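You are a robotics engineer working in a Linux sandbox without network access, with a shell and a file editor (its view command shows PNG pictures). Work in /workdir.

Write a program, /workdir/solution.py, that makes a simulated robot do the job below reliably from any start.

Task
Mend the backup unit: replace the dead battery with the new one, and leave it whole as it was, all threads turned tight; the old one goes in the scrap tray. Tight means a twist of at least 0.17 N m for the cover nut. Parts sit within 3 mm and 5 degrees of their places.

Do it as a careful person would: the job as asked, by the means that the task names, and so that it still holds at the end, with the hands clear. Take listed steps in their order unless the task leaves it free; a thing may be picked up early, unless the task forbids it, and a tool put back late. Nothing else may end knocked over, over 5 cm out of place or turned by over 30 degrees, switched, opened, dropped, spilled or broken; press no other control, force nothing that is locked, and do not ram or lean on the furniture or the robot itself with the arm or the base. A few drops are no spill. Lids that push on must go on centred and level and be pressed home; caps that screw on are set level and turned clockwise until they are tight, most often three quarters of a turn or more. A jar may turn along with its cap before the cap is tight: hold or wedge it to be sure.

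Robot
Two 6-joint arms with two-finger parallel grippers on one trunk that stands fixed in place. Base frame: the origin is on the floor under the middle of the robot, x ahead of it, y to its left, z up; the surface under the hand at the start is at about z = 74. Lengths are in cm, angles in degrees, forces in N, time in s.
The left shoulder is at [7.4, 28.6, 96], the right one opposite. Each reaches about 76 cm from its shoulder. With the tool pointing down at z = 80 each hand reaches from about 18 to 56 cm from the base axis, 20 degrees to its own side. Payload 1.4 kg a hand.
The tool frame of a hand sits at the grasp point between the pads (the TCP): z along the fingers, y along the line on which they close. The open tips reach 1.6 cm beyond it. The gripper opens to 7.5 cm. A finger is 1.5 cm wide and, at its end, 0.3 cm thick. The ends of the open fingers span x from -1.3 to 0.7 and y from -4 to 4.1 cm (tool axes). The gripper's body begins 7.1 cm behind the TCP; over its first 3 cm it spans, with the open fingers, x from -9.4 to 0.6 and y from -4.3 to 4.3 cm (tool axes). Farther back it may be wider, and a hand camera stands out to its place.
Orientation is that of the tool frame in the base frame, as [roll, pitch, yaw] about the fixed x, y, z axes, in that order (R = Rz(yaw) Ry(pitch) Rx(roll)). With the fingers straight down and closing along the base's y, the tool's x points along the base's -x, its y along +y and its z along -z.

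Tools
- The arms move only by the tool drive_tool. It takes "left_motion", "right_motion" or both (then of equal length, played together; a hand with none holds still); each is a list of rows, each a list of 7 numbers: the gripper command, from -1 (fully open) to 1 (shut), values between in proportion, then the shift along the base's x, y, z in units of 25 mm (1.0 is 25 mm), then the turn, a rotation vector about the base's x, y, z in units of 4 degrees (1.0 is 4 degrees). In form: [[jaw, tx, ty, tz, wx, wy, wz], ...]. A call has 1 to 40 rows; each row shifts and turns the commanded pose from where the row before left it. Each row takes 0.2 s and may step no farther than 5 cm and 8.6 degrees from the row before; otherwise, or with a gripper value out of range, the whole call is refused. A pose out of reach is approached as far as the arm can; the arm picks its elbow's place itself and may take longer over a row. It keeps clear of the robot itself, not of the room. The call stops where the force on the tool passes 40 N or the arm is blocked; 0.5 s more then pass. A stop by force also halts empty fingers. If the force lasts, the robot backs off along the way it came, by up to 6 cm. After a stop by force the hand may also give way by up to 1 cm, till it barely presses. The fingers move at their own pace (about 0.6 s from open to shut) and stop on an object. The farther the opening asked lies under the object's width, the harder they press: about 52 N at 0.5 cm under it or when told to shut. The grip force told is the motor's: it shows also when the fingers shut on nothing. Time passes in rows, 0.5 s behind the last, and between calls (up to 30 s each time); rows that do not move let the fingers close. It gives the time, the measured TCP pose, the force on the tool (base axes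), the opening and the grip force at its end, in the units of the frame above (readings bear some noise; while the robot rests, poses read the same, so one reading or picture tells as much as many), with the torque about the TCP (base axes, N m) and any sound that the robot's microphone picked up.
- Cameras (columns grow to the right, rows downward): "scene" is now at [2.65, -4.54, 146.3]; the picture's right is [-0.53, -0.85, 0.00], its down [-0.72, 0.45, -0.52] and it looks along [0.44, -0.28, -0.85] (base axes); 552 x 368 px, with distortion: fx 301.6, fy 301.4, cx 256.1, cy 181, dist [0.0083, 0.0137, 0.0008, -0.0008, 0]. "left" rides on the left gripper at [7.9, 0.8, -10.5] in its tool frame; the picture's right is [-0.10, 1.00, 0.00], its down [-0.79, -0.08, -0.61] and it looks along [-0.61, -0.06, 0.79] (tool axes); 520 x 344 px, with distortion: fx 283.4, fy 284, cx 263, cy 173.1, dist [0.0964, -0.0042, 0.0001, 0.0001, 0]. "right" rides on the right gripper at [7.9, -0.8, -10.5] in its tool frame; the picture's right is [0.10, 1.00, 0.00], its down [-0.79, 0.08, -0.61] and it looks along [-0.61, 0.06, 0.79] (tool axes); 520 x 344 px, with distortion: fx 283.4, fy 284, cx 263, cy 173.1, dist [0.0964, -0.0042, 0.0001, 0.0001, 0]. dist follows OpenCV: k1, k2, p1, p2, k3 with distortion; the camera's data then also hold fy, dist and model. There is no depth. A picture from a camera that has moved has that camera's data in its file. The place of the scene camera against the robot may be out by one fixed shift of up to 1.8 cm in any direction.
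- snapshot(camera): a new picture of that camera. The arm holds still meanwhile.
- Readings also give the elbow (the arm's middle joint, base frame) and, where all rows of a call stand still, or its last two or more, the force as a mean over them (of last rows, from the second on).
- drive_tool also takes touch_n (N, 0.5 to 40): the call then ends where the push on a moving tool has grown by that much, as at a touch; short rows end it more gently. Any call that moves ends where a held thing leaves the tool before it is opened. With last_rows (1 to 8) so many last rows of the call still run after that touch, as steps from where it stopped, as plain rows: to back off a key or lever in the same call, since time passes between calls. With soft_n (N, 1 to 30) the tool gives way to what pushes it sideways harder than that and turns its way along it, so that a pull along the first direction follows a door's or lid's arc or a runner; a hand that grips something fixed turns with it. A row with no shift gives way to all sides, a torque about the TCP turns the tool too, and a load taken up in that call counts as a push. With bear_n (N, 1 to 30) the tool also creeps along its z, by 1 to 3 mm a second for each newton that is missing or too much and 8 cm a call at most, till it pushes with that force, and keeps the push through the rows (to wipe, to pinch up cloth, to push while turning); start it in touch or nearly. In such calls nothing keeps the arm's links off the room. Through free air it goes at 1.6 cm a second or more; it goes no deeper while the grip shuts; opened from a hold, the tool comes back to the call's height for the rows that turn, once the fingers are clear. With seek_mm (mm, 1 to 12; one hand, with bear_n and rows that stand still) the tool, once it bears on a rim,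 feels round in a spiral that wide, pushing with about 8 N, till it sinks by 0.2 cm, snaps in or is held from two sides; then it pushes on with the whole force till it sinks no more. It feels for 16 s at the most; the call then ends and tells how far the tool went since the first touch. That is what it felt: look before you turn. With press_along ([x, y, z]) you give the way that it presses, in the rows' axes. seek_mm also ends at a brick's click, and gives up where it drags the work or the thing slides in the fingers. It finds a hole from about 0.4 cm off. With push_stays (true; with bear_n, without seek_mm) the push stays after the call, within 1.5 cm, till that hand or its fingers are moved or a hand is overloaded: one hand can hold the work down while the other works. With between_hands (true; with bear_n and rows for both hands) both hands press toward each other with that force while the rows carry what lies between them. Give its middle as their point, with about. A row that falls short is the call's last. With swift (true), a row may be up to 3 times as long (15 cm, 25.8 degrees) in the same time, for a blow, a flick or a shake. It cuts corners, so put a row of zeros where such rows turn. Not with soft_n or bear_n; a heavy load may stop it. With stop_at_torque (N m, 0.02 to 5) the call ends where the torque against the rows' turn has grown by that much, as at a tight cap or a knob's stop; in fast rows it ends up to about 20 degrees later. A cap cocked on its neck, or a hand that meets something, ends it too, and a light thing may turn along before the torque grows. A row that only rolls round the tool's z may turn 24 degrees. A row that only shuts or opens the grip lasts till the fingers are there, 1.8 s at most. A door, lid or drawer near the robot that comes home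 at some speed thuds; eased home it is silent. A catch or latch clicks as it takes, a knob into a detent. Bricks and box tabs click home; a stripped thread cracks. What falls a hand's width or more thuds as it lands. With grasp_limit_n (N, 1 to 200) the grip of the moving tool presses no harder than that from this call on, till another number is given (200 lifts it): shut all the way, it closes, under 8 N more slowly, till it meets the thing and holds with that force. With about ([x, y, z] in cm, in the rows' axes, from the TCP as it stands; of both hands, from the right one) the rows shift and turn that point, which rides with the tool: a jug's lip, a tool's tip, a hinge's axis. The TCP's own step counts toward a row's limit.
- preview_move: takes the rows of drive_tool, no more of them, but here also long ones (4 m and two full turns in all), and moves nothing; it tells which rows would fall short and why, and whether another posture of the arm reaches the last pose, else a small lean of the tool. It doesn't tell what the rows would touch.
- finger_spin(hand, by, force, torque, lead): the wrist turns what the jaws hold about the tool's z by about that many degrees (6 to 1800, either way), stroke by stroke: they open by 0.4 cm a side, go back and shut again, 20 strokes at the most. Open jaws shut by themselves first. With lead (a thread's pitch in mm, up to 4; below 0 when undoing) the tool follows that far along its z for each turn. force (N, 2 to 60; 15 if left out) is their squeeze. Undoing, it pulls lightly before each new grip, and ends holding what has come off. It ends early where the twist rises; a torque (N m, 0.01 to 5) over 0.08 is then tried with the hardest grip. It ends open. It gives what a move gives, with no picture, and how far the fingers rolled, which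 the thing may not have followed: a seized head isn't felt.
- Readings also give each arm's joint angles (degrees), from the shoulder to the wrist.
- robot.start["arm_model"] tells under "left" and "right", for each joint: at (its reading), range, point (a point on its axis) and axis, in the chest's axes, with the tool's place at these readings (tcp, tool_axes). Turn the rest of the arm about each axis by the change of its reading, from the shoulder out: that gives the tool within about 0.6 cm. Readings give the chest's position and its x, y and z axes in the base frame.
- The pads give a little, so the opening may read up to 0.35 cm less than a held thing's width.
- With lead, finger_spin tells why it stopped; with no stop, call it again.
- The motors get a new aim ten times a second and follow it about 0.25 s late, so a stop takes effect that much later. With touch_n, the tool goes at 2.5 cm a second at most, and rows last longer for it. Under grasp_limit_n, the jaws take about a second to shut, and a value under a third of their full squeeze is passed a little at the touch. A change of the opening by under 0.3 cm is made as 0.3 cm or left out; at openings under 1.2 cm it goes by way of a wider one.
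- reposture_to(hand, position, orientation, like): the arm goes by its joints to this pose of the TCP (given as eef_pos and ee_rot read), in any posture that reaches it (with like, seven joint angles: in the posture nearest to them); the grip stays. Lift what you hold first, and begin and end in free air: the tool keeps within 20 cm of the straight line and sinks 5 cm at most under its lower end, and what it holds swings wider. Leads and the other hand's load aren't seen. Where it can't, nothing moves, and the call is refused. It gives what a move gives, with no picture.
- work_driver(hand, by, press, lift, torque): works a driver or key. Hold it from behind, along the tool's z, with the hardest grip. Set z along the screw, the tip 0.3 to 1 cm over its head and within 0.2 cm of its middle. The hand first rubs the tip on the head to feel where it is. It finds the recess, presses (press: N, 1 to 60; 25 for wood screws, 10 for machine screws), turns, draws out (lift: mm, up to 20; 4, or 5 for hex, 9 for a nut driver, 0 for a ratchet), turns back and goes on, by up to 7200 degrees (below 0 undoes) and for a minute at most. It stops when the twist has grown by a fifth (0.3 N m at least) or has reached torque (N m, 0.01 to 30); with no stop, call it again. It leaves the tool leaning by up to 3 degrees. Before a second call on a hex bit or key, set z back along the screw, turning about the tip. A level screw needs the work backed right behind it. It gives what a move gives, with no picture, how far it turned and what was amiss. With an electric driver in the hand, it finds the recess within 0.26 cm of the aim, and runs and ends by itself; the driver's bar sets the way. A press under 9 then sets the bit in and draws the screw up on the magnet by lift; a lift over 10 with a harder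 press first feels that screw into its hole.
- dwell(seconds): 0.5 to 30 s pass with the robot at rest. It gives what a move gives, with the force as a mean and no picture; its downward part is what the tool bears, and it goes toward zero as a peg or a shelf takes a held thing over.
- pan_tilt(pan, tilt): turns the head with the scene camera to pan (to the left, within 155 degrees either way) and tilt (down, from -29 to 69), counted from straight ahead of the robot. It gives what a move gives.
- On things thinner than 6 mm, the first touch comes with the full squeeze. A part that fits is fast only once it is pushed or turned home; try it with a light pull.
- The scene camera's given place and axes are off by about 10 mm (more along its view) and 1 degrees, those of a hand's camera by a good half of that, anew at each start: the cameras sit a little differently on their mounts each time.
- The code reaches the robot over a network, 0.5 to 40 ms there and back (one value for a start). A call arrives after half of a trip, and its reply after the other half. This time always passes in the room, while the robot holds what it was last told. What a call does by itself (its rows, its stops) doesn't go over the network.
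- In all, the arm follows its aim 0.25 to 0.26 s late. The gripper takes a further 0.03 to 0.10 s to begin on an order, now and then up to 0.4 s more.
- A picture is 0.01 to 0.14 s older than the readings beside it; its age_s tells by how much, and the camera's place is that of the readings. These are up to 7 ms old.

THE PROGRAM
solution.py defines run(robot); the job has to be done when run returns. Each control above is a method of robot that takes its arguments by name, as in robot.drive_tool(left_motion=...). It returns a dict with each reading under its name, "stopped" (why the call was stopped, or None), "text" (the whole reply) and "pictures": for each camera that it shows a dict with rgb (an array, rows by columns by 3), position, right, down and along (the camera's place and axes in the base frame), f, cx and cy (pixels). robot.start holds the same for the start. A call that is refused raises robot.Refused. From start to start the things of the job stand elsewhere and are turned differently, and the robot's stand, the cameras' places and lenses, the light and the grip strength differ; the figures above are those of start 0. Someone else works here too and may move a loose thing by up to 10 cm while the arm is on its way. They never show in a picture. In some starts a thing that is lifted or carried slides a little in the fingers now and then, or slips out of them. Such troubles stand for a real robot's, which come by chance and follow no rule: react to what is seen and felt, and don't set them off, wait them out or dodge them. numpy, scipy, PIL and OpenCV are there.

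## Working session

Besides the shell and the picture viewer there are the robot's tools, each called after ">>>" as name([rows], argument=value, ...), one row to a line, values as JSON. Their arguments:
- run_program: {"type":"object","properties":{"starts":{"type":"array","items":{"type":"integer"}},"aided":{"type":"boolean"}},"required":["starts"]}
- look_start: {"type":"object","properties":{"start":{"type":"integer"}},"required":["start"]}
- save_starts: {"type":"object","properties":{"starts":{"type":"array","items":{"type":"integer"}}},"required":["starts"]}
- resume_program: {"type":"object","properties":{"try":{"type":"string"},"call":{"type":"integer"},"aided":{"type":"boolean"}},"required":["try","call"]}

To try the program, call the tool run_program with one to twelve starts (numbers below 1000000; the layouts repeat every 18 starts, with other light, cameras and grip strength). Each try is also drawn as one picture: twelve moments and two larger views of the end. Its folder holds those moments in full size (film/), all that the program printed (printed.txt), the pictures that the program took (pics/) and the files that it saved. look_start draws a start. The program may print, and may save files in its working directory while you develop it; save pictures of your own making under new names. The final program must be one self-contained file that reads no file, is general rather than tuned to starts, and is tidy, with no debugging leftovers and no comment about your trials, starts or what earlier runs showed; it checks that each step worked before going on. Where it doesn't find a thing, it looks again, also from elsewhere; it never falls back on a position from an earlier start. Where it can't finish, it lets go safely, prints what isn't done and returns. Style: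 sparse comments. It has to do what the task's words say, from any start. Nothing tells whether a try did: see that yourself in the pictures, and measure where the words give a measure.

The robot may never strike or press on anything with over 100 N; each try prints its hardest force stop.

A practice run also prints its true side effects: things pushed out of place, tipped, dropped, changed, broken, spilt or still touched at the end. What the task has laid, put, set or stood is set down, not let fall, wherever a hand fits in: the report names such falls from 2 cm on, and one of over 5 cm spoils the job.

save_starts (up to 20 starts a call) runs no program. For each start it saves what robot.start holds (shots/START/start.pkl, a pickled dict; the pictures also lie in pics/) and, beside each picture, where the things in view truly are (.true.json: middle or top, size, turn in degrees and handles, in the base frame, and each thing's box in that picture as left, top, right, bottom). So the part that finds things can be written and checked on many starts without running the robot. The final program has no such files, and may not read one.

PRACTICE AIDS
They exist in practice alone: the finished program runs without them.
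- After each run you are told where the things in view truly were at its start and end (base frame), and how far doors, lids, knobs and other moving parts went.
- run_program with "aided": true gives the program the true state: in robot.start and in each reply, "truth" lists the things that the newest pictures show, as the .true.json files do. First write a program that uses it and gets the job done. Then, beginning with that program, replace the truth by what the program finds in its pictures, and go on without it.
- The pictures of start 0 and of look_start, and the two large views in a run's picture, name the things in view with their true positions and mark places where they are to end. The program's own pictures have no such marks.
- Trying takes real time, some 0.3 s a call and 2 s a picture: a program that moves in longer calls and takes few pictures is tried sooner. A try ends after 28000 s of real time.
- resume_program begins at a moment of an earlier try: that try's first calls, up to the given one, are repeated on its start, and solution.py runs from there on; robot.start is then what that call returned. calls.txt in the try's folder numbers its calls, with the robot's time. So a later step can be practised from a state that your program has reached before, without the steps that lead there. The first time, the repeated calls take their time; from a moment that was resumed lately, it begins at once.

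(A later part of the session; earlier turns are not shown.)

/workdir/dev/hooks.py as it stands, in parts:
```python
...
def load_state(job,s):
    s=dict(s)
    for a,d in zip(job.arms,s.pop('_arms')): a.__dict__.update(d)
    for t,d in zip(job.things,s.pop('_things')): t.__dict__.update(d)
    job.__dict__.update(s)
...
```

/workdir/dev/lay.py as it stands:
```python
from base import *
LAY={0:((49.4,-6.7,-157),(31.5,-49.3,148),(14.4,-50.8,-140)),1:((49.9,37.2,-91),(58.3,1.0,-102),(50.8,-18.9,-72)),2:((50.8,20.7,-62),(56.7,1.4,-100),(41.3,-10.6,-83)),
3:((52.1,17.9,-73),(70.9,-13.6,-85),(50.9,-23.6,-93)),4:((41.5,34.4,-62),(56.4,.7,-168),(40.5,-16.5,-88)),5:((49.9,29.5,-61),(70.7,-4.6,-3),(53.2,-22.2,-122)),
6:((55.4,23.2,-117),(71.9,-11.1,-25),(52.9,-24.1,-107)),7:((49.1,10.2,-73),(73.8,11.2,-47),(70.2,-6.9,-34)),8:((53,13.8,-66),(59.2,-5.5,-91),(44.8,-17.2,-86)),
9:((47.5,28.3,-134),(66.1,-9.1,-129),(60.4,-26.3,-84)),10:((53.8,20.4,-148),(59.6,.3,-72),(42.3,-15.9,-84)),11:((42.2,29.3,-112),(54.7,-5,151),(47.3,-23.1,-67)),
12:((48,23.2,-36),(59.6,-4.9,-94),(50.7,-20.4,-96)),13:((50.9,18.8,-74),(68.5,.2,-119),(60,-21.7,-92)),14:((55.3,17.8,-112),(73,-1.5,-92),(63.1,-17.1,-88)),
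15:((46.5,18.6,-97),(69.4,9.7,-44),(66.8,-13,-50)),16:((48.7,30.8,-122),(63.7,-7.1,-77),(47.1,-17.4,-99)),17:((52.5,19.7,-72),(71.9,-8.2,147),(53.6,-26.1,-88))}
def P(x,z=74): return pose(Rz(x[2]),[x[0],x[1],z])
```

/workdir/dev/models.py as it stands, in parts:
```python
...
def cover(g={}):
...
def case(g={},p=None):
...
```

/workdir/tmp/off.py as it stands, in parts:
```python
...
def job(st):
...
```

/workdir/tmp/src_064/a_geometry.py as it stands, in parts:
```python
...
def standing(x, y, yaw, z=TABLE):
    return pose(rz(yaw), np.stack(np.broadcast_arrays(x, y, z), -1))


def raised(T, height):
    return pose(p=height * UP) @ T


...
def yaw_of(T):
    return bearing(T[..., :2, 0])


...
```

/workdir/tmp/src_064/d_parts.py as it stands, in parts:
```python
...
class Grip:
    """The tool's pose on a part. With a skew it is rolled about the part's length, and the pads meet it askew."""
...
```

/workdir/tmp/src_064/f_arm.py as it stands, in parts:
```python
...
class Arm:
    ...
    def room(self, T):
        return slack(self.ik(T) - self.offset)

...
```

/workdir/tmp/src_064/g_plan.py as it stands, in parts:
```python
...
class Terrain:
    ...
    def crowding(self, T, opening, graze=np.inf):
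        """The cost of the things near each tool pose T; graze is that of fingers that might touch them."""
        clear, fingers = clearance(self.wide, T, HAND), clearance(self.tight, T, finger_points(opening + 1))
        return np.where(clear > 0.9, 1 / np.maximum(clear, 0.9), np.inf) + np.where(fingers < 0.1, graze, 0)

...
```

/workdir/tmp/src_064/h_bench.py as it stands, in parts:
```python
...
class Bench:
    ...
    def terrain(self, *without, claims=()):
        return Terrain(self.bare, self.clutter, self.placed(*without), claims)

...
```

```bash
cd /workdir; cat src/d_parts.py src/f_arm.py
```

```text
# ---------------------------------------------------------------- the parts
# The unit's frame: origin on the table under its middle, x along it, its label towards -y.

BEIGE, CREAM, WHITE, STEEL = (170, 172, 152), (218, 215, 170), (190, 190, 185), (150, 150, 150)
GREY, DARK, BLACK, HOLE = (75, 75, 78), (45, 45, 48), (38, 38, 38), (10, 10, 10)
ORANGE, RED, YELLOW, BLUE = (200, 115, 40), (150, 40, 40), (175, 150, 25), (45, 55, 105)
GREEN, BOARD, CASING, CORROSION = (60, 140, 80), (25, 55, 35), (44, 44, 44), (130, 150, 130)
STUDS = [(-7.2, -3.1), (7.2, -3.1)]
STUD_TOP, COVER_TOP, PITCH = 9.9, 8.8, 0.08


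def case_shape():
    s = Shape(step=0.4)
    for k, (x, y) in zip((-1, 1), STUDS):
        s.box((-10, 10), (6.5 * k, 6.23 * k), (0.5, 4), GREY).box((10 * k, 9.73 * k), (-6.5, 6.5), (0.5, 4), GREY)
        s.cylinder(x, y, 0.25, (0.8, 7.5), GREY, 0).cylinder(x, y, 0.25, (7.5, STUD_TOP), STEEL, 0.5)
        for y, out in ((-4.42, -1), (0.02, 1)):
            s.box((4.93 * k, 5.26 * k), (y + 0.33 * out, y - 1.2 * out), (0.8, 2.9), DARK, step=0.3)
            s.box((3.73 * k, 5.26 * k), (y + 0.33 * out, y), (0.8, 2.9), DARK, step=0.3)
        s.box((1.8 * k, 1.57 * k), (1.9, 3.3), (1.3, 5), WHITE, step=0.25)
        s.box((-1.8, 1.8), (2.6 + 0.7 * k, 2.6 + 0.47 * k), (1.3, 5), WHITE, step=0.25)
    s.box((-10, 10), (-6.5, 6.5), (0.5, 0.8), GREY, weight=0).box((-8.8, 8.8), (0.58, 5.65), (1.26, 1.3), BOARD)
    s.box((-8.5, -4.52), (1.6, 5.2), (1.3, 3.77), GREY)
    s.box((-7.56, -5.45), (1.33, 5.48), (1.3, 4), YELLOW, 0.3, step=0.3)
    for x, y in ((5, 4.4), (6.6, 4.4), (8, 2.4)):
        s.cylinder(x, y, 0.58, (1.3, 3.12), BLUE, step=0.3)
    return s


def cover_shape():
    s = Shape((0, 0, 4), 0.4).box((-10, 10), (-6.5, 6.5), (4, COVER_TOP), BEIGE)
    printed = (COVER_TOP, COVER_TOP + 0.01)
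    for x in -8 + 0.801 * np.arange(20):
        s.box((x, x + 0.28), (2.83, 5.42), printed, BLACK, step=0.6)
    s.box((-3.51, 3.51), (-5.3, -2.29), printed, CREAM)
    return s.box((-3.16, 3.16), (-0.77, 0.77), (8.86, 10.96), BLACK, 0.2, step=0.25)


def nut_shape():
    s = Shape(step=0.2).cylinder(0, 0, 1.2, (0.42, 1.58), BLACK).cylinder(0, 0, 0.75, (0, 0.42), BLACK, 0)
    return s.cylinder(0, 0, 0.28, (1.58, 1.59), HOLE, step=0.15)


def bar_shape():
    s = Shape((0, -3.1, 6)).box((-8.2, 8.2), (-3.99, -2.21), (6, 6.47), ORANGE)
    for x, y in STUDS:
        s.cylinder(x, y, 0.34, (6.47, 6.48), BLACK, step=0.15)
    return s.box((-2.9, 2.9), (-3.8, -2.4), (6.47, 8.38), ORANGE, 0.35)


def bridge_shape():
    s = Shape((0, 2.6, 4.2), 0.25).box((-1.8, 1.8), (1.83, 3.47), (5.08, 8.13), RED, 0.28)
    s.box((-1.2, 1.2), (2.5, 2.7), (4.2, 5.08), YELLOW, weight=0)
    return s.box((-1.2, 1.2), (-0.07, 1.83), (6.6, 6.93), RED).box((-4.2, 4.2), (-1.38, -0.07), (6.58, 6.93), RED, 0.06)


def battery_shape(dead):
    s = Shape().box((-4.85, 4.85), (-2.15, 2.15), (0, 5.2), CASING)
    s.box((-2, 2), (-1.7, 0.3), (5.2, 5.21), ORANGE if dead else GREEN).box((2.85, 4.25), (0.8, 1.9), (5.2, 5.34), RED)
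    for k in (-1, 1):
        s.box((3.25 * k, 3.87 * k), (1, 1.84), (5.22, 5.6), STEEL, weight=0.5)
        if dead:
            s.box((2.3 * k, 4.2 * k), (-0.5, 1.3), (5.2, 5.21), CORROSION, weight=0)
    s.box((-4.28, 4.28), (-2.16, -2.15), (0.77, 3), STEEL if dead else WHITE)
    return s.box((-4.28, 4.28), (-2.16, -2.15), (3, 4.18), GREY if dead else GREEN)


def tray_shape():
    s = Shape(step=0.5).box((-7.5, 7.5), (-9.5, 9.5), (0, 0.4), RED, weight=0)
    for k in (-1, 1):
        s.box((-7.5, 7.5), (9.5 * k, 9.2 * k), (0, 3.5), RED).box((7.5 * k, 7.2 * k), (-9.5, 9.5), (0, 3.5), RED)
    return s


CASE, COVER, NUT, BAR, BRIDGE = case_shape(), cover_shape(), nut_shape(), bar_shape(), bridge_shape()
DEAD, NEW, TRAY = battery_shape(dead=True), battery_shape(dead=False), tray_shape()
SHELL = Shape(step=0.4).box((-10, 10), (-6.5, 6.5), (0.5, 4), GREY).plus(COVER, (0, 0, 4))
CLOSED = SHELL.plus(NUT, (*STUDS[0], COVER_TOP)).plus(NUT, (*STUDS[1], COVER_TOP))


class Grip:
    """The tool's pose on a part. With a skew it is rolled about the part's length, and the pads meet it askew."""

    def __init__(self, point, yaw, lean, width, cost=0.0, skew=0):
        self.T, self.lean, self.skew = pose(rx(skew) @ down(yaw, lean), point), lean, skew
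        self.width, self.opening = width, min(width + 2.2 + abs(skew) / 12, 7.5)
        self.cost = cost + abs(lean - 8) / 25 + max(0, lean - 40) / 4

    def turned(self, angle):
        grip = copy.copy(self)
        grip.T = pose(rz(angle)) @ self.T
        return grip


class Thing:
    def __init__(self, name, shape, weight=0.0, seat=(0, 0, 0), grips=(), lift=0.0, entry=0.0, rest=np.eye(4)):
        self.name, self.shape, self.weight, self.grips = name, shape, weight, list(grips)
        self.seat, self.rest = pose(p=seat), rest  # its pose in the unit, and when lying on a table
        self.lift, self.entry = lift, entry  # heights over the seat: clear of its guides, meeting them
        self.T, self.hunch, self.claims = None, [], []
        self.inside, self.astray = False, False  # astray: it has fallen and may lie anyhow
        corners = shape.blocks().reshape(-1, 3)
        low, high = corners.min(0), corners.max(0)
        self.points = np.transpose(combos(*np.linspace(low, high, 7).T[:2], [low[2]]))

    def shun(self, grip):
        """Makes a grip that failed, and those like it, a later choice."""
        for other in self.grips:
            other.cost += 3 * (norm(gap(other.T, grip.T) / np.repeat([1.2, 20], 3)) < 1)


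def make_nut(name, stud):
    grips = [Grip((0, 0, 2.05), 0, lean, 2.3) for lean in (0, 8, 15, 22, 30, 38)]
    return Thing(name, NUT, 0.1, (*stud, COVER_TOP), grips, lift=4, entry=STUD_TOP - COVER_TOP)


def make_cover():
    leans = range(-8, 41, 8)
    grips = [Grip((0, 0, 6.75), yaw, lean, 1.55) for yaw in (0, 180) for lean in leans]
    grips += [Grip((0, 0, 6.6), yaw, lean, 6.3, cost=2) for yaw in (90, 270) for lean in leans]
    return Thing('cover', COVER, 2.0, (0, 0, 4), grips, lift=7, entry=1.4)


def make_bar():
    leans = range(-8, 41, 8)
    grips = [Grip((0, 0, 2.65), yaw, lean, 1.35, cost=1.5) for yaw in (0, 180) for lean in leans]
    grips += [Grip((0, 0, 2.5), yaw, lean, 5.6) for yaw in (90, 270) for lean in leans]
    return Thing('clamp bar', BAR, 0.3, (0, -3.1, 6), grips, lift=5.2, entry=STUD_TOP - 6)


def make_bridge():
    grips = [Grip((0, 0, 3.6), yaw, lean, 3.55, cost) for yaw, cost in ((90, 0), (270, 3)) for lean in range(-24, 41, 8)]
    return Thing('contact bridge', BRIDGE, 0.3, (0, 2.6, 4.2), grips, lift=4, entry=0.8,
                 rest=pose(rx(32), (0, 0, 0.05)))


def make_battery(name, shape):
    grips = [Grip((x, 0, 4.4), yaw, lean, 4.3, abs(x) / 2)
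             for x in (-3, -1.5, 0, 1.5, 3) for yaw in (0, 180) for lean in (-8, 0, 10, 20, 30, 40, 48, 55, 60)]
    grips += [Grip((x, -skew / 90, 4.2 - abs(skew) / 60), yaw, lean, 4.3, abs(x) / 2 + 7 + abs(skew) / 6, skew)
              for x in (-3, 0, 3) for yaw in (0, 180) for lean in (0, 15, 30, 40) for skew in (-24, -12, 12, 24)]
    return Thing(name, shape, 5.5, (0, -2.2, 0.8), grips, lift=6, entry=2.1)


# ---------------------------------------------------------------- the arms

FRICTION = np.array([0.23, 0.88, 0.58, 0.5, 0.45, 0.32])  # how far a motor trails its command
PLAY = np.array([0.16, 0.07, 0.03, 0.07, 0.08, 0.08])  # how far a link trails its motor
STIFFNESS = np.repeat([146, 18], 3)  # N cm per degree
MOST_LEAD = 8.8  # with the command much farther from the tool, the arm counts as blocked
ROW_UNITS = np.repeat([2.5, 4], 3)


class Link:
    """The robot and its latest readings."""

    def __init__(self, robot):
        self.robot, self.readings, self.knocks = robot, dict(robot.start), 0
        note_call(robot.start); DEV['calls'] = 0  #DEV

    def call(self, name, **arguments):
        try:
            reply = getattr(self.robot, name)(**arguments)
        except self.robot.Refused as refusal:
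            raise Trouble(f'{name} was refused ({refusal})') from refusal
        self.readings.update(reply)
        note_call(reply)  #DEV
        knocked = 'passed its limit' in (reply.get('stopped') or '')
        self.knocks = self.knocks + 1 if knocked else max(self.knocks - 0.1, 0)
        if knocked and self.knocks > 6:
            raise Stuck('an arm keeps meeting something')
        return reply


class Arm:
    """A soft arm. Joint angles and poses are calibrated ones; commands allow for friction and load."""

    def __init__(self, link, name):
        self.link, self.name, self.side = link, name, 1 if name == 'left' else -1
        self.offset, self.play, self.base = np.zeros(6), np.zeros(6), np.eye(4)
        self.mount, self.mount_fit, self.jaw = None, -1.0, -1.0
        self.load, self.hold, self.weight = None, None, 0.0
        self.lag = np.r_[np.zeros(6), FRICTION]  # the error of the commanded pose, and the joints' friction
        self.doubt = np.diag(0.07 * self.lag) ** 2
        self._read()
        self._rebase()

    def _rebase(self, doubt=0.25):
        """Rows only tell changes to the robot's command; takes it to be the measured pose now."""
        self.aim, self.aim_q, self.heading = fk(self.side, self.raw), self.raw, np.zeros(6)
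        self.lag[:6] = self.doubt[:6] = self.doubt[:, :6] = 0
        self.doubt[:6, :6] = np.diag(doubt * np.repeat([1, 1.6], 3)) ** 2

    def restart(self):
        self._rebase()
        self.link.call('reposture_to', hand=self.name, position=self.reading('eef_pos').tolist(),
                       orientation=self.reading('ee_rot').tolist(), like=self.reading('joint angles').tolist())
        self._read()

    def reading(self, key):
        return np.array(self.link.readings[f'{self.name}_{key}'])

    def _read(self):
        q, scale = np.delete(self.reading('joint angles'), 2), np.repeat([200, 33], 3)
        T = pose(Rotation.from_euler('xyz', self.reading('ee_rot'), degrees=True).as_matrix(), self.reading('eef_pos'))
        J = scale[:, None] * jacobian(self.side, q)
        self.raw = q + np.linalg.solve(J.T @ J + 1100 * np.eye(6), J.T @ (scale * gap(fk(self.side, q), T)))

    def fk(self, q):
        return self.base @ fk(self.side, q)

    def ik(self, T):
        return ik(self.side, inv(self.base) @ T)

    def room(self, T):
        return slack(self.ik(T) - self.offset)

    @property
    def q(self):
        return self.raw + self.offset + self.play

    @property
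    def T(self):
        return self.fk(self.q)

    @property
    def width(self):
        return float(self.reading('width'))

    def _send(self, aims, **options):
        rows = []
        for T in aims:
            for U in between(self.aim, T, *((14, 25.5) if options.get('swift') else (4.9, 8.5))):
                row = (gap(self.aim, U) / ROW_UNITS).round(2)
                rows.append([self.jaw, *row.tolist()])
                self.aim = shifted(self.aim, row * ROW_UNITS)
        for i in range(0, len(rows), 40):
            reply = self.link.call('drive_tool', **{self.name + '_motion': rows[i:i + 40]}, **options)
            self._read()
            keep('moves3', dict(call=DEV['calls'], arm=self.name, raw=self.raw, aim=self.aim, aim_q=self.aim_q, heading=self.heading, weight=self.weight, mode=DEV.get('mode'), F=self.reading('contact_force'), M=self.reading('torque'), lag=self.lag.copy(), width=self.width, stopped=reply['stopped'], rows=len(rows) - i))  #DEV
            if reply['stopped']:
                log('STOPPED', reply['stopped'])  #DEV
                self._rebase(0.25 if 'torque' in reply['stopped'] else 2)
                return False
        return True

    def _rubbing(self, q):
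        """The way and the share in which each joint's friction acts; the shoulder's grows with the reach."""
        reach = norm((apply(fk(self.side, q), -WRIST_TO_TCP) - shoulder(self.side))[:2])
        return self.heading * [1, 0.1 + reach / 44, 1, 1, 1, 1]

    def follow(self, path, free=True, push=0.0, pull=(0, 0), opening=None, **options):
        """Goes through joint angles, pushing down and pulling along with these forces if met. Free moves teach the lag."""
        start = at = turned_at = self.q
        aims = []
        if opening is not None:
            self.jaw, aims = float(np.clip(1 - opening / 3.75, -1, 1)), [self.aim]
        for q in path:
            go = np.abs(q - at) > 0.06
            turned_at = np.where(go & (np.sign(q - at) != self.heading), at, turned_at)
            self.heading, at = np.where(go, np.sign(q - at), self.heading), np.where(go, q, at)
            self.aim_q = np.where(go, q - self.offset + self.heading * PLAY + self._rubbing(q) * self.lag[6:], self.aim_q)
            J = jacobian(self.side, q)[:3]
            lead = self.aim_q + self.offset - q + np.r_[pull, self.weight - push] @ np.degrees(J) / STIFFNESS
            command = q - self.offset + lead / max(1, norm(J @ lead) / MOST_LEAD)
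            aims.append(shifted(fk(self.side, np.clip(command, *LIMITS.T)), self.lag[:6]))
        DEV['mode'] = dict(free=free, push=push, n=len(path), options=options, start=start - self.offset, at=at - self.offset, turned_at=turned_at - self.offset)  #DEV
        arrived = self._send(aims, **options)
        self.play = np.clip(turned_at - self.raw - self.offset, -PLAY, PLAY)
        if arrived and free and not push:
            miss = gap(self.T, self.fk(at))
            if norm(miss[:3]) > 3.5 or norm(miss[3:]) > 7:
                log('SHORT', self.q - at)  #DEV
                self.restart()
                return False
            self._learn((at != start) & ((self.q - turned_at) * self.heading > np.where(turned_at == start, 0.02, 2.5)))
        return arrived

    def _learn(self, moved):
        """A Kalman step on the lag, from the joints that have come to rest behind their command."""
        self.doubt += np.diag(np.r_[np.repeat([0.013, 0.06], 3), 0.01 * FRICTION]) ** 2
        if moved.any():
            spread, rubbing = np.linalg.pinv(jacobian(self.side, self.raw), 1e-3), self._rubbing(self.raw)
            H = np.c_[spread, np.diag(rubbing)][moved]
            miss = (self.aim_q - self.raw - rubbing * self.lag[6:])[moved]
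            S = H @ self.doubt @ H.T + np.diag(0.12 * (0.3 + FRICTION[moved])) ** 2 + 0.003 * H[:, :3] @ H[:, :3].T
            K = self.doubt @ H.T @ np.linalg.inv(S * max(1, miss @ np.linalg.solve(S, miss) / 12))
            self.lag, self.doubt = self.lag + K @ miss, self.doubt - K @ H @ self.doubt
            self.aim_q = self.aim_q - spread @ K[:6] @ miss

    def line(self, T, step=2.5, **options):
        end, d = self.ik(T), gap(self.T, T)
        if slack(end - self.offset) < -4:
            raise Trouble(f'the {self.name} arm does not reach')
        shares = eased(max(norm(d[:3]), np.abs(end - self.q).max() / 3) / step)
        return self.follow(self.ik(shifted(self.T, shares[:, None] * d)), **options)

    def nudge(self, T, point=(0, 0, 0), tolerance=(0.05, 0.05, 0.1, 0.6, 0.6, 0.4), **options):
        """A fine step towards T with those joints that are worth unsticking."""
        J = jacobian(self.side, self.q, point) / np.array(tolerance)[:, None]
        miss = gap(self.T @ pose(p=point), T @ pose(p=point)) / tolerance

        def step(use):
            dq = np.linalg.lstsq(J * use, miss, rcond=None)[0]
            return dq * (np.abs(dq) > 0.07)

        def cost(dq):
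            scatter = (dq != 0) * np.where(np.sign(dq) == self.heading, 0.05, 0.12) * (0.4 + FRICTION)
            return ((J @ dq - miss) ** 2).sum() + ((J * scatter) ** 2).sum()

        return self.follow([self.q + min(map(step, itertools.product((0, 1), repeat=6)), key=cost)], **options)

    def settle(self, T, within):
        for _ in range(4):
            miss = norm(gap(self.T, T)[:3])
            if miss > 0.5:
                self.line(T, step=1)
            elif miss > within:
                self.nudge(T)

    def pulls(self, T, height):
        """Pulls lightly at what is gripped at the pose T; tells whether it comes up."""
        self.line(raised(T, height), step=0.4, push=-1.5)
        log('pull', gap(T, self.T), self.reading('contact_force'))  #DEV
        return self.T[2, 3] > T[2, 3] + 0.45 * height

    def relax(self):
        """Brings the command to where the arm is, so that it stays there when it lets go."""
        self.heading, self.aim_q = np.zeros(6), self.raw
        self.follow([self.q], free=False)

    def grip(self, opening, **options):
        self.follow([], free=False, opening=opening, **options)

    def points(self):
        """Points on the hand and on what it holds, in tool axes."""
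        points = hand_with_fingers(self.width)
        return np.vstack([points, apply(inv(self.hold.T), self.load.points)]) if self.load else points

    def links(self):
        """Convex sets of points round the upper arm, the forearm and the hand."""
        cube = np.transpose(combos(*[(-5.5, 5.5)] * 3))
        joints = shoulder(self.side), self.reading('elbow'), apply(self.T, [-4.4, 0, -24])
        return [np.vstack([a + cube, b + cube]) for a, b in zip(joints, joints[1:])] + [apply(self.T, self.points())]

    def _snapshot(self):
        return View(self.link.call('snapshot', camera=self.name)['pictures'][self.name])

    def find_mount(self):
        """Measures how the camera sits on the hand."""
        self.grip(5.5)
        view = self._snapshot()
        match = view.fit_fingers(self.width, inv(view.camera) @ fk(self.side, self.raw))
        log('mount', match.fit, untwist(inv(inv(view.camera) @ fk(self.side, self.raw)) @ match.T))  #DEV
        if match.fit > self.mount_fit:
            self.mount, self.mount_fit = match.T, match.fit

    def look(self):
        view = self._snapshot()
        view.camera = self.T @ inv(self.mount)
        view.hide_fingers(self.width, self.mount)
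        keep_view(view, self.name, self.link.readings, mount=self.mount, raw=self.raw, offset=self.offset, heading=self.heading, play=self.play, base=self.base)  #DEV
        return view
```

```bash
cd /workdir; grep -n -A40 "=== STEP 11" runs/064_start150/log.txt | cut -c1-220 | head -60; grep -n "route cover" runs/064_start150/log.txt | cut -c1-250 | head; cat tmp/off.py; cat tmp/h8.py | head -40
```

```text
421:432 726 === STEP 11 fit the cover cpu 51
422-432 726 route cover l x0.0 yaw90 lean40/0 ->(55,23,-115) c7.0
423-433 728 travel left 1 0 [  4.  31.  94.  17.  77. -16.] miss [-0.16 -0.13 -0.12  0.13 -0.31 -0.29]
424-434 728 snap 74 left
425-434 728 see backup unit 0.40 fit 0.80 271 like 0.75 [-0.01  0.12  0.06  0.44  0.62 -0.43] err [0.14 0.19 0.11 0.25]
426-436 732 travel left 0 1 [22. 71. 31. 39. 85. -6.] miss [-0.15 -0.5   1.01 -0.32  0.17 -0.21]
427-437 732 snap 75 left
428-437 732 see cover 0.40 fit 0.91 309 like 0.85 [ 0.03  0.01  0.3  -0.29 -0.25 -0.  ] err [0.3  0.05 0.28 0.26]
429-438 734 reach cover [-0.11  0.06 -0.02  0.04  0.5  -0.07]
430-439 736 closed 6.32 [ 0.18 -0.08  0.13 -0.35 -0.61  0.04]
431-440 738 STOPPED stopped in row 9 (left hand): the held thing left the tool; the commanded pose is now the measured one
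432-440 738 lift cover [-0.95  0.43 -1.8   1.53  2.85 -0.15] [ 0.  -0.5 -2. ]
433-441 738 snap 76 left
434-441 738 DROPPED cover [ 10.43 -19.15   2.11  -1.72  -3.16  -3.84]
435-443 740 TROUBLE the cover is not where it was
436-444 742 travel left 0 0 [21. 54. 34. 72. 87. -9.] miss [-0.2  -1.25  2.99 -1.61 -0.41 -0.14]
437-445 742 snap 77 left
438-446 743 travel left 0 0 [26. 49. 38. 74. 93. 10.] miss [ 0.01  1.41 -3.07  2.31  0.29 -0.02]
439-447 743 snap 78 left
440-448 744 travel left 0 0 [25. 54. 34. 73. 93. 10.] miss [ 0.09  1.68 -3.22  1.46  0.09  0.11]
441-449 744 snap 79 left
442-449 744 fallen cover 0.75 (array([65.01,  4.4 , 74.17]), array([   0.14,   -0.56, -121.73]), array([12.95, 16.85, -3.83,  0.45, -0.14, -5.98]), array([0.29, 0.12, 0.15, 0.27]))
443-449 744 route cover NONE
444-449 744 TROUBLE there is no way to move the cover
445-449 744 route cover NONE
446-449 744 TROUBLE there is no way to move the cover
447-449 744 route cover NONE
448-449 744 TROUBLE there is no way to move the cover
449-449 744 route cover NONE
450-449 744 TROUBLE there is no way to move the cover
451-449 744 route cover NONE
452-449 744 TROUBLE there is no way to move the cover
453-450 779 travel left 0 0 [-55.  -5.  92.  75.  90.   0.] miss [-0.19 -0.09  0.16 -0.25 -0.04 -0.21]
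125:93 157 route cover l x0.0 yaw90 lean40/0 ->(64,5,-120) c9.8
252:272 504 route cover l x0.0 yaw90 lean40/0 ->(64,5,-120) c9.8
422:432 726 route cover l x0.0 yaw90 lean40/0 ->(55,23,-115) c7.0
443:449 744 route cover NONE
445:449 744 route cover NONE
447:449 744 route cover NONE
449:449 744 route cover NONE
451:449 744 route cover NONE
from mv import *
from lay import LAY
import sol
sol.log=lambda *a:None
class A(Arm):
    def __init__(s,n):
        s.name=n; s.side=1 if n=='left' else -1; s.offset=np.zeros(6); s.play=np.zeros(6); s.base=np.eye(4); s.load=None; s.raw=HOME
def view(st):
    if st in (0,1,3,6,7,9,13,16): return snap(f'20:{st}:3')
    if st in (4,12): return snap(f'26:{st}:1')
    v=View(pickle.load(open(f'/workdir/runs/006_start{st}/snap005.pkl','rb'))['pic'])
    v.hide([np.array([[x,s*y,z] for x in (14,34) for y in (38,47) for z in (101,125)],float) for s in (1,-1)]); return v
def job(st):
    j=Job.__new__(Job); j.arms=[A('left'),A('right')]
    j.case,j.tray=Thing('backup unit',CASE),Thing('scrap tray',TRAY)
    j.nuts=[make_nut(f'{side} nut',stud) for side,stud in zip(('left','right'),STUDS)]
    j.cover,j.bar,j.bridge=make_cover(),make_bar(),make_bridge(); j.dead,j.new=make_battery('dead battery',DEAD),make_battery('new battery',NEW)
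    for p in (*j.nuts,j.cover,j.bar,j.bridge,j.dead): p.inside=True
    j.things=[j.case,j.tray,*j.nuts,j.cover,j.bar,j.bridge,j.dead,j.new]
    U,N,Tr=(standing(*p) for p in LAY[st]); j.note(j.case,U); j.new.T=N; j.tray.T=Tr
    f=f'/workdir/tmp/ground{st}.pkl'
    if not os.path.exists(f):
        v=view(st); T,s=v.search(CLOSED,U[:3,3],5,np.eye(4),(),(),(.5,1,1)); v.camera[:3,3]-=T[:3,3]-U[:3,3]
        pickle.dump(bare_ground(v,j.placed()),open(f,'wb'))
    j.bare,j.clutter=pickle.load(open(f,'rb')); return j
from off import *
import sys
def short(r):
    return ' ; '.join('%s x%.0f lean%d skew%d'%(l.arm.name[0],l.grip.T[0,3],l.grip.lean,l.grip.skew) for l in r)+(' c%.1f'%r[0].cost if r else 'NONE')
for st in map(int,sys.argv[2:]):
    j=job(st); rng=np.random.default_rng(st); T0=j.new.T.copy(); out=[]
    for k in range(int(sys.argv[1])):
        for _ in range(200):
            a=rng.uniform(0,360); d=rz(a)@[rng.uniform(4,10),0,0]*(k>0)
            T=pose(p=d)@T0@pose(rz(rng.uniform(-15,15)*(k>0)))
            if k==0 or j.terrain(j.new).margin(j.new,T[None])[0]>1: break
        j.new.T=T; t=time.time()
        r=j.plan(j.new,j.case) or j.plan(j.new,j.case,(*j.nuts,j.cover,j.bar,j.bridge))
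        s=short(r)
        if not r:
            try: a,s0,e,after=plan_drag(j.arms,j.terrain(j.new),j.new,()); s+=' drag'
            except Trouble: s+=' NODRAG'
        if k==0 or not r: out.append(f'  {k} {T[:2,3].round()} {yaw_of(T):.0f} {s} t{time.time()-t:.1f}')
    print(st,*out,sep='\n' if len(out)>1 else ' ')
```

View /workdir/runs/064_start150/film.png

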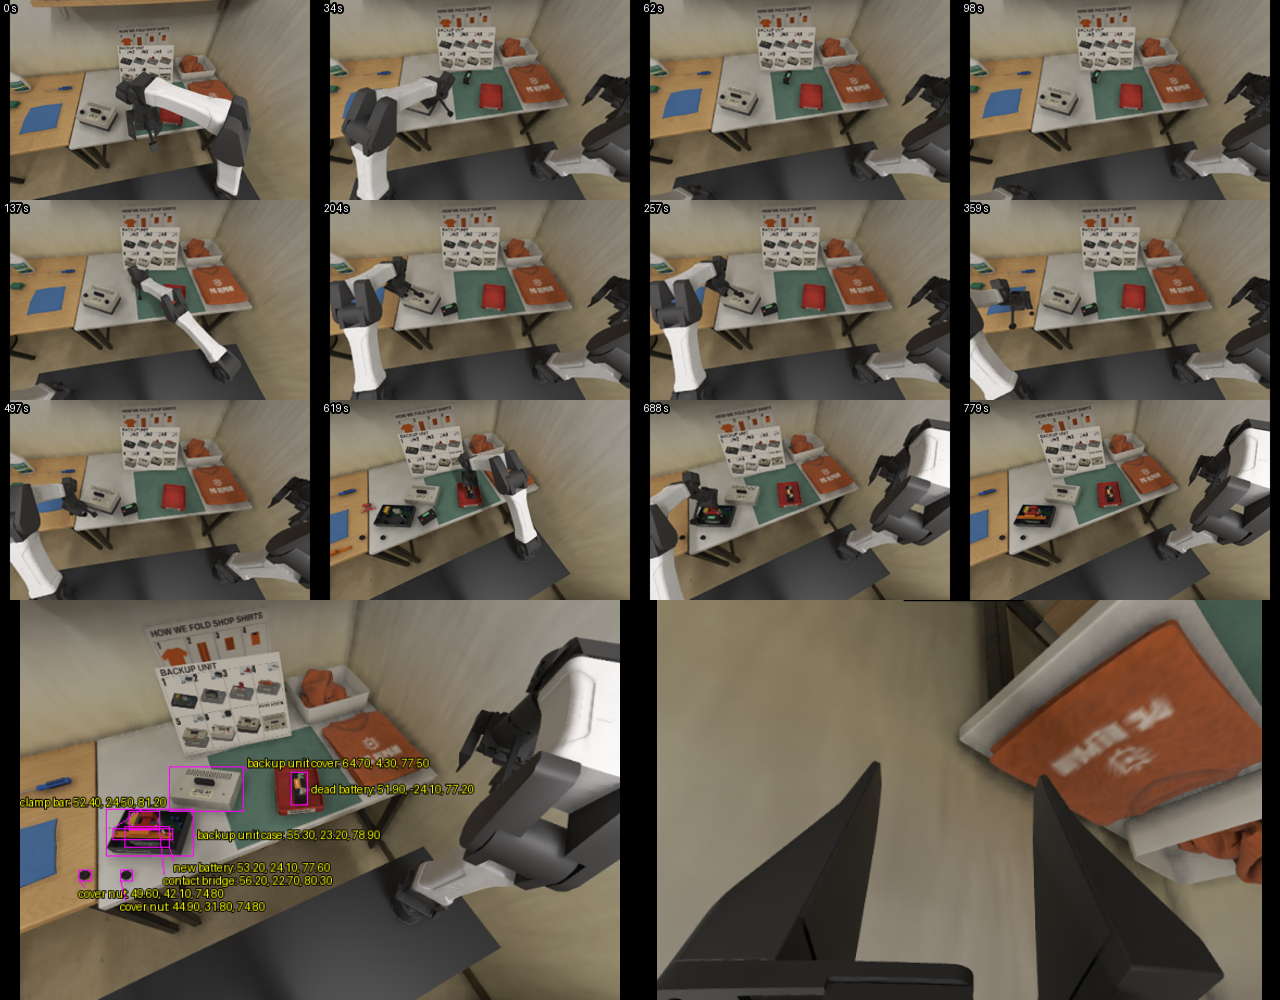

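```bash
cd /workdir; grep -n " route " runs/064_start150/log.txt | cut -c1-250 | head -40; cat tmp/mv.py | head -40; ls runs/064_start150 | grep ck_; cat dev/hooks.py | head -120
```

```text
73:48 86 route new battery r x-3.0 yaw-0 lean60/0 ->(46,6,105) c19.4 ; l x0.0 yaw180 lean20/0 ->(54,24,-116) c19.4
82:54 100 route new battery NONE
83:54 100 route new battery NONE
108:74 129 route new battery r x-3.0 yaw-0 lean60/0 ->(46,6,105) c22.0 ; l x0.0 yaw180 lean20/0 ->(54,24,-116) c22.0
123:93 157 route new battery l x0.0 yaw180 lean20/0 ->(54,24,-116) c2.8
124:93 157 route dead battery l x0.0 yaw180 lean30/0 ->(50,-8,165) c11.1 ; r x0.0 yaw180 lean20/0 ->(53,-24,164) c11.1
125:93 157 route cover l x0.0 yaw90 lean40/0 ->(64,5,-120) c9.8
193:195 347 route left nut l x0.2 yaw0 lean30/0 ->(50,42,0) c2.2
244:264 494 route right nut l x-0.1 yaw0 lean15/0 ->(45,32,60) c2.4
252:272 504 route cover l x0.0 yaw90 lean40/0 ->(64,5,-120) c9.8
268:287 526 route clamp bar l x0.0 yaw90 lean24/0 ->(46,56,-90) c4.7
285:306 550 route contact bridge l x0.0 yaw90 lean24/0 ->(72,40,-90) c4.5
301:323 573 route dead battery l x0.0 yaw180 lean30/0 ->(50,-8,165) c11.2 ; r x0.0 yaw180 lean20/0 ->(53,-24,164) c11.2
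316:339 598 route dead battery r x0.0 yaw180 lean20/0 ->(53,-24,164) c3.2
335:357 627 route new battery l x0.0 yaw180 lean20/0 ->(53,24,-116) c2.5
364:381 662 route contact bridge l x0.0 yaw90 lean24/0 ->(58,22,-116) c2.7
393:409 696 route clamp bar l x0.0 yaw90 lean24/0 ->(53,25,-116) c1.9
422:432 726 route cover l x0.0 yaw90 lean40/0 ->(55,23,-115) c7.0
443:449 744 route cover NONE
445:449 744 route cover NONE
447:449 744 route cover NONE
449:449 744 route cover NONE
451:449 744 route cover NONE
import sys,glob; sys.path.insert(0,'/workdir/dev')
from sol import *
def many(f):
    o=[]; f=open(f,'rb')
    while True:
        try: o.append(pickle.load(f))
        except EOFError: return o
def snap(a):
    r,s,i=map(int,a.split(':')); e=pickle.load(open(f'/workdir/runs/{r:03d}_start{s}/snap{i:03d}.pkl','rb'))
    v=View(e['pic']); v.camera=e['camera']; v.hidden=np.unpackbits(e['hidden'])[:v.hidden.size].reshape(v.hidden.shape)>0; v.e=e
    m=f'/workdir/runs/{r:03d}_start{s}/marks{i:03d}.pkl'
    if os.path.exists(m): v.marks=pickle.load(open(m,'rb'))
    return v
def image(v,sc=1,flip=True,label='',gam=.7):
    im=(255*(v.picture['rgb'][:,:,::-1]/255.)**gam).astype('u1'); im=cv2.resize(im,None,fx=sc,fy=sc,interpolation=cv2.INTER_CUBIC)
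    for uv,g in getattr(v,'marks',[]):
        for p,k in zip(uv,g): cv2.circle(im,tuple(np.round((p+.5)*sc-.5).astype(int)),1 if sc>1.4 else 0,(0,255,0) if k else (0,0,255),-1)
    if flip and v.e['cam']!='scene': im=im[::-1,::-1]
    im=np.ascontiguousarray(cv2.resize(im,(int(520*sc),int(344*sc)))); cv2.putText(im,label,(5,16),0,.5,(0,255,255),1); return im
def sheet(ims,cols):
    while len(ims)%cols: ims.append(ims[0]*0)
    cv2.imwrite('/workdir/tmp/a.png',np.vstack([np.hstack(ims[i:i+cols]) for i in range(0,len(ims),cols)]))
if __name__=='__main__':
    sheet([image(snap(a),float(sys.argv[2]),label=a) for a in sys.argv[3:]],int(sys.argv[1]))
ck_00.pkl
ck_01.pkl
ck_02.pkl
ck_03.pkl
ck_04.pkl
ck_05.pkl
ck_06.pkl
ck_07.pkl
ck_08.pkl
ck_09.pkl
ck_10.pkl
ck_11.pkl
import pickle, os, time, glob, numpy as np, cv2
np.set_printoptions(precision=2, suppress=True, linewidth=200)
DEV=dict(n=0, calls=0, clock=0, truth=[], f=None, t0=time.process_time())
def log(*a):
    if DEV['f'] is None: DEV['f']=open('log.txt','a')
    print('%d %.0f'%(DEV['calls'],DEV['clock']), *[('%.2f'%x if isinstance(x,(float,np.floating)) else x) for x in a], file=DEV['f'], flush=True)
def keep(name, obj):
    with open(name+'.pkl','ab') as f: pickle.dump(obj,f)
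def note_call(r):
    DEV['calls']+=1; DEV['clock']=r.get('clock',DEV['clock']); DEV['truth']=r.get('truth',DEV['truth'])
def keep_view(v, cam, r, **k):
    v.n=DEV['n']; v.cam=cam
    pickle.dump(dict(cam=cam,pic=v.picture,camera=v.camera,hidden=np.packbits(v.hidden),truth=DEV['truth'],r={a:b for a,b in r.items() if a not in('pictures','truth','text','arm_model')},**k),open('snap%03d.pkl'%DEV['n'],'wb'))
    log('snap',DEV['n'],cam); DEV['n']+=1
def keep_marks(v):
    if hasattr(v,'n') and hasattr(v,'marks'): pickle.dump(v.marks,open('marks%03d.pkl'%v.n,'wb'))
NAMES={'backup unit':'backup unit case','left nut':'cover nut','right nut':'cover nut','cover':'backup unit cover'}
def error(name,T,shape):
    best=None
    for t in DEV['truth'] or []:
        if t['name']==NAMES.get(name,name):
            P=shape.blocks().reshape(-1,3); c=(P.min(0)+P.max(0))/2
            if name=='backup unit': c[2]=4.95
            if 'top' in t: c[2]=.4
            d=np.r_[T[:3,:3]@c+T[:3,3]-t.get('centre',t.get('top')),(np.degrees(np.arctan2(T[1,0],T[0,0]))-t['yaw']+180)%360-180]
            if best is None or np.abs(d[:3]).sum()<np.abs(best[:3]).sum(): best=d
    return best
def show_route(route):
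    return ' ; '.join('%s x%.1f yaw%.0f lean%.0f/%.0f ->(%.0f,%.0f,%.0f) c%.1f'%(l.arm.name[0],l.grip.T[0,3],np.degrees(np.arctan2(-l.grip.T[0,1],l.grip.T[1,1])),l.grip.lean,l.grip.skew,*l.target[:2,3],np.degrees(np.arctan2(l.target[1,0],l.target[0,0])),l.cost) for l in route) or 'NONE'
def state(job):
    s={k:v for k,v in job.__dict__.items() if isinstance(v,(np.ndarray,float,int))}
    s['_arms']=[{k:v for k,v in a.__dict__.items() if k not in('link','load','hold')} for a in job.arms]
    s['_things']=[{k:getattr(t,k) for k in('T','inside','claims','astray')} for t in job.things]
    return s
def checkpoint(job,i,name):
    log('=== STEP',i,name,'cpu %.0f'%(time.process_time()-DEV['t0']))
    r=job.link.readings
    pickle.dump((i,r['clock'],r['left_eef_pos'],r['right_eef_pos'],state(job),DEV['calls']),open('ck_%02d.pkl'%i,'wb'))
def load_state(job,s):
    s=dict(s)
    for a,d in zip(job.arms,s.pop('_arms')): a.__dict__.update(d)
    for t,d in zip(job.things,s.pop('_things')): t.__dict__.update(d)
    job.__dict__.update(s)
def restore(job,g):
    r=job.link.readings
    if r['clock']<1: return 0
    for f in sorted(glob.glob('/workdir/runs/*/ck_*.pkl'),reverse=True):
        i,c,l,rr,s,n=pickle.load(open(f,'rb'))
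        if abs(c-r['clock'])<.15 and np.abs(np.r_[l,rr]-np.r_[r['left_eef_pos'],r['right_eef_pos']]).max()<.1:
            load_state(job,s); DEV['calls']=n; log('restored',f); return i
    raise RuntimeError('no checkpoint')
def keep_track(view,job,kind,thing,T,spread,others,frame,match):
    keep_marks(view)
    names={id(t.shape):t.name for t in job.things}
    keep('tracks',dict(n=view.n,kind=kind,thing=thing.name,inside=[t.name for t in job.things if t.inside],T=T,spread=spread,others=[(names[id(s)],U) for s,U in others],frame=frame,out=match.T,fit=match.fit))
```

```bash
cd /workdir; python build.py >/dev/null; cat > tmp/h9.py <<'EOF'
from off import *
import hooks
def load(run,step):
    i,c,l,r,s,n=pickle.load(open(f'/workdir/runs/{run}/ck_{step:02d}.pkl','rb'))
    j=job(6); load_state(j,s)
    for a in j.arms: a.load=None
    return j
if __name__=='__main__':
    j=load('064_start150',11)
    print(j.cover.T[:3,3],yaw_of(j.cover.T))
    T=standing(65.01,4.4,-121.7)
    for T in (j.cover.T,T):
      ter=j.terrain(j.cover)
      for arm in j.arms:
        for yaw in (0,90,180,270):
            out=[]
            for lean in (32,40,48,56,64):
                g=Grip((0,0,6.6),yaw,lean,6.3 if yaw%180 else 1.55); U=(T@g.T)[None]; S=(j.case.T@j.cover.seat@g.T)[None]
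                out.append('%d: %.0f/%.0f c%.1f seat %.0f'%(lean,arm.room(U)[0],arm.room(raised(U,4))[0],ter.crowding(U,g.opening)[0],min(arm.room(S)[0],arm.room(raised(S,7))[0])))
            print(arm.name,yaw,' | '.join(out))
EOF
cd tmp; python h9.py; cat ../src/a_geometry.py
```

```text
[64.58  4.83 74.  ] -119.74227046708432
left 0 32: -72/-76 c0.1 seat -42 | 40: -77/-83 c0.1 seat -52 | 48: -86/-92 c0.1 seat -63 | 56: -99/-104 c0.2 seat -76 | 64: -115/-120 c0.4 seat -90
left 90 32: -18/-21 c0.1 seat 48 | 40: 16/9 c0.2 seat 62 | 48: 38/35 c0.3 seat 65 | 56: 47/47 cinf seat 59 | 64: 47/47 cinf seat 52
left 180 32: -60/-63 c0.1 seat 10 | 40: -59/-63 c0.1 seat 14 | 48: -60/-63 c0.1 seat 18 | 56: -62/-64 c0.2 seat 20 | 64: -65/-67 c0.4 seat 23
left 270 32: -133/-140 c0.1 seat -79 | 40: -158/-164 c0.1 seat -98 | 48: -182/-187 c0.2 seat -115 | 56: -205/-209 c0.2 seat -132 | 64: -226/-230 c0.5 seat -148
right 0 32: -145/-151 c0.1 seat -201 | 40: -169/-175 c0.1 seat -226 | 48: -193/-198 c0.1 seat -249 | 56: -215/-220 c0.2 seat -272 | 64: -237/-240 c0.4 seat -292
right 90 32: -59/-62 c0.1 seat -108 | 40: -51/-54 c0.2 seat -103 | 48: -44/-46 c0.3 seat -98 | 56: -37/-39 cinf seat -93 | 64: -30/-32 cinf seat -88
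right 180 32: -40/-43 c0.1 seat -72 | 40: -26/-29 c0.1 seat -54 | 48: -13/-16 c0.1 seat -38 | 56: 17/13 c0.2 seat -24 | 64: 33/32 c0.4 seat -12
right 270 32: -116/-123 c0.1 seat -150 | 40: -134/-140 c0.1 seat -162 | 48: -152/-158 c0.2 seat -175 | 56: -172/-177 c0.2 seat -190 | 64: -192/-196 c0.5 seat -208
left 0 32: -77/-81 c0.1 seat -42 | 40: -83/-90 c0.1 seat -52 | 48: -94/-100 c0.1 seat -63 | 56: -107/-112 c0.2 seat -76 | 64: -124/-128 c0.4 seat -90
left 90 32: -20/-24 c0.1 seat 48 | 40: 9/-9 c0.2 seat 62 | 48: 34/31 c0.3 seat 65 | 56: 47/47 cinf seat 59 | 64: 47/47 cinf seat 52
left 180 32: -61/-64 c0.1 seat 10 | 40: -60/-63 c0.1 seat 14 | 48: -60/-63 c0.1 seat 18 | 56: -61/-64 c0.2 seat 20 | 64: -64/-65 c0.4 seat 23
left 270 32: -136/-143 c0.1 seat -79 | 40: -161/-167 c0.1 seat -98 | 48: -186/-190 c0.2 seat -115 | 56: -209/-213 c0.3 seat -132 | 64: -230/-233 c0.5 seat -148
right 0 32: -146/-153 c0.1 seat -201 | 40: -171/-177 c0.1 seat -226 | 48: -195/-200 c0.1 seat -249 | 56: -218/-222 c0.2 seat -272 | 64: -239/-243 c0.4 seat -292
right 90 32: -61/-64 c0.1 seat -108 | 40: -53/-56 c0.2 seat -103 | 48: -46/-49 c0.3 seat -98 | 56: -40/-42 cinf seat -93 | 64: -34/-35 cinf seat -88
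right 180 32: -40/-43 c0.1 seat -72 | 40: -26/-29 c0.1 seat -54 | 48: -13/-15 c0.1 seat -38 | 56: 18/14 c0.2 seat -24 | 64: 33/33 c0.4 seat -12
right 270 32: -116/-122 c0.1 seat -150 | 40: -132/-139 c0.1 seat -162 | 48: -151/-156 c0.2 seat -175 | 56: -170/-175 c0.3 seat -190 | 64: -190/-194 c0.5 seat -208
"""Replaces the dead battery of the backup unit. Lengths in cm, angles in degrees, forces in N."""
import contextlib
import copy
import functools
import itertools

import cv2
import numpy as np
from scipy.optimize import least_squares
from scipy.spatial.transform import Rotation
import sys; sys.path.insert(0, '/workdir/dev'); from hooks import *  #DEV

TABLE = 74.0
UP = np.array([0.0, 0.0, 1.0])
FLIP = np.diag([-1.0, 1.0, -1.0])


class Trouble(Exception):
    """A step did not work."""


class Stuck(Exception):
    """An arm keeps running into something; it is not safe to go on."""


class Elsewhere(Trouble):
    """A thing is not where it was thought to be."""

    def __init__(self, thing):
        super().__init__(f'the {thing.name} is not where it was')
        self.thing = thing


# ---------------------------------------------------------------- geometry

def rot(vector):
    return Rotation.from_rotvec(vector, degrees=True).as_matrix()


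def rotvec(R):
    return Rotation.from_matrix(R).as_rotvec(degrees=True)


def about(axis, angle):
    angle = np.radians(angle)
    i, j = (axis + 1) % 3, (axis + 2) % 3
    R = np.zeros(np.shape(angle) + (3, 3))
    R[..., axis, axis] = 1
    R[..., i, i] = R[..., j, j] = np.cos(angle)
    R[..., j, i] = np.sin(angle)
    R[..., i, j] = -np.sin(angle)
    return R


def rx(angle):
    return about(0, angle)


def ry(angle):
    return about(1, angle)


def rz(angle):
    return about(2, angle)


def down(yaw, lean=0.0):
    """Tool axes with the fingers down, leaning towards the direction yaw."""
    return rz(yaw) @ ry(-np.asarray(lean)) @ FLIP


def pose(R=np.eye(3), p=(0, 0, 0)):
    T = np.zeros(np.broadcast_shapes(np.shape(R)[:-2], np.shape(p)[:-1]) + (4, 4))
    T[..., :3, :3] = R
    T[..., :3, 3] = p
    T[..., 3, 3] = 1
    return T


def standing(x, y, yaw, z=TABLE):
    return pose(rz(yaw), np.stack(np.broadcast_arrays(x, y, z), -1))


def raised(T, height):
    return pose(p=height * UP) @ T


def inv(T):
    R = np.swapaxes(T[..., :3, :3], -1, -2)
    return pose(R, -(R @ T[..., :3, 3:])[..., 0])


def apply(T, points):
    points = np.asarray(points, float)
    shift = T[..., None, :3, 3] if points.ndim > 1 else T[..., :3, 3]
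    return points @ np.swapaxes(T[..., :3, :3], -1, -2) + shift


def norm(v):
    return np.linalg.norm(v, axis=-1)


def unit(v):
    return v / np.maximum(norm(v), 1e-9)[..., None]


def bearing(v):
    return np.degrees(np.arctan2(v[..., 1], v[..., 0]))


def yaw_of(T):
    return bearing(T[..., :2, 0])


def levelled(T):
    return standing(T[0, 3], T[1, 3], yaw_of(T))


def gap(A, B):
    return np.r_[B[:3, 3] - A[:3, 3], rotvec(B[:3, :3] @ A[:3, :3].T)]


def twist(x):
    return pose(rot(x[..., 3:6]), x[..., :3])


def untwist(T):
    return gap(np.eye(4), T)


def shifted(T, d):
    """The pose that lies the gap d from T."""
    return pose(rot(d[..., 3:]) @ T[:3, :3], T[:3, 3] + d[..., :3])


def between(A, B, step, turn):
    d = gap(A, B)
    n = int(max(norm(d[:3]) / step, norm(d[3:]) / turn)) + 1
    return shifted(A, np.arange(1, n + 1)[:, None] / n * d)


def combos(*axes):
    return [a.ravel() for a in np.meshgrid(*axes, indexing='ij')]


# ---------------------------------------------------------------- kinematics

# The first joint's range is cut short where the upper arm would come up against the trunk.
LIMITS = np.array([[-148, 68], [-88, 118], [22, 175], [-87, 87], [2, 178], [-118, 118]], float)
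UPPER_ARM, FOREARM, WRIST_LINK = 26.4, np.array([24.5, 0, 6]), 7.4
WRIST_TO_TCP = np.array([4.4, 0, 16.63])


def shoulder(side):
    return np.array([6.0, 30.0 * side, 96.0])


def fk(side, q):
    q = np.moveaxis(np.asarray(q), -1, 0)
    R = rz(-side * q[0])
    p = shoulder(side) + R @ [2, 0, 0]
    for angle, link in ((q[1], UPPER_ARM * UP), (q[2] - 90, FOREARM), (q[3] - 90, -WRIST_LINK * UP)):
        R = R @ ry(angle)
        p = p + R @ link
    R = R @ rx(side * (q[4] - 90)) @ rz(side * q[5]) @ FLIP
    return pose(R, p + R @ WRIST_TO_TCP)


def ik(side, T):
    """Joint angles for tool poses; the elbow comes out overstretched where they are out of reach."""
    x, y, z = np.moveaxis(T[..., :3, 3] - T[..., :3, :3] @ WRIST_TO_TCP - shoulder(side), -1, 0)
    heading = np.arctan2(y, x)
    M = rz(-np.degrees(heading)) @ T[..., :3, :3] @ FLIP
    pitch = np.arctan2(M[..., 0, 2], M[..., 2, 2])
    r = np.hypot(x, y) - 2 + WRIST_LINK * np.sin(pitch)
    z = z + WRIST_LINK * np.cos(pitch)
    a, b = UPPER_ARM, norm(FOREARM)
    c = (r * r + z * z - a * a - b * b) / (2 * a * b)
    bend = np.arccos(np.clip(c, -1, 1))
    q2 = np.arctan2(r, z) - np.arctan2(b * np.sin(bend), a + b * np.cos(bend))
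    q3 = bend + np.arctan2(FOREARM[2], FOREARM[0]) - np.maximum(c - 1, 0)
    q5 = np.pi / 2 - side * np.arcsin(np.clip(M[..., 1, 2], -1, 1))
    q6 = side * np.arctan2(M[..., 1, 0], M[..., 1, 1])
    return np.degrees(np.stack([-side * heading, q2, q3, pitch + np.pi - q2 - q3, q5, q6], -1))


def slack(q):
    return np.minimum(q - LIMITS[:, 0], LIMITS[:, 1] - q).min(-1)


def jacobian(side, q, point=(0, 0, 0)):
    T = fk(side, np.vstack([q, q + 1e-3 * np.eye(6)])) @ pose(p=point)
    return 1e3 * np.array([gap(T[0], U) for U in T[1:]]).T


def rising(side, q):
    """Joint angles that take the tool straight up from q, 2 cm at a time, with the wrist kept still."""
    path = [q]
    for _ in range(13):
        J = jacobian(side, path[-1])[:3, :3]
        step = np.linalg.solve(J.T @ J + 0.002 * np.eye(3), 2 * J[2])
        path.append(np.clip(path[-1] + [*step, 0, 0, 0], LIMITS[:, 0] + 2, LIMITS[:, 1] - 2))


def eased(rows):
    """Fractions of a way that takes so many rows at full speed, starting and ending gently."""
    k = np.arange(1, int(rows) + 4)
    speed = np.minimum(k, k[::-1]).clip(0, 3)
    return np.cumsum(speed) / speed.sum()


def paced(side, corners):
    """Rows along a chain of joint angles."""
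    corners = np.array(corners)
    rows = np.maximum(np.abs(np.diff(corners, axis=0)).max(1) / 7, norm(np.diff(fk(side, corners)[:, :3, 3], axis=0)) / 3.5)
    at = np.r_[0, np.cumsum(rows)]
    return np.transpose([np.interp(at[-1] * eased(at[-1]), at, q) for q in corners.T])
```

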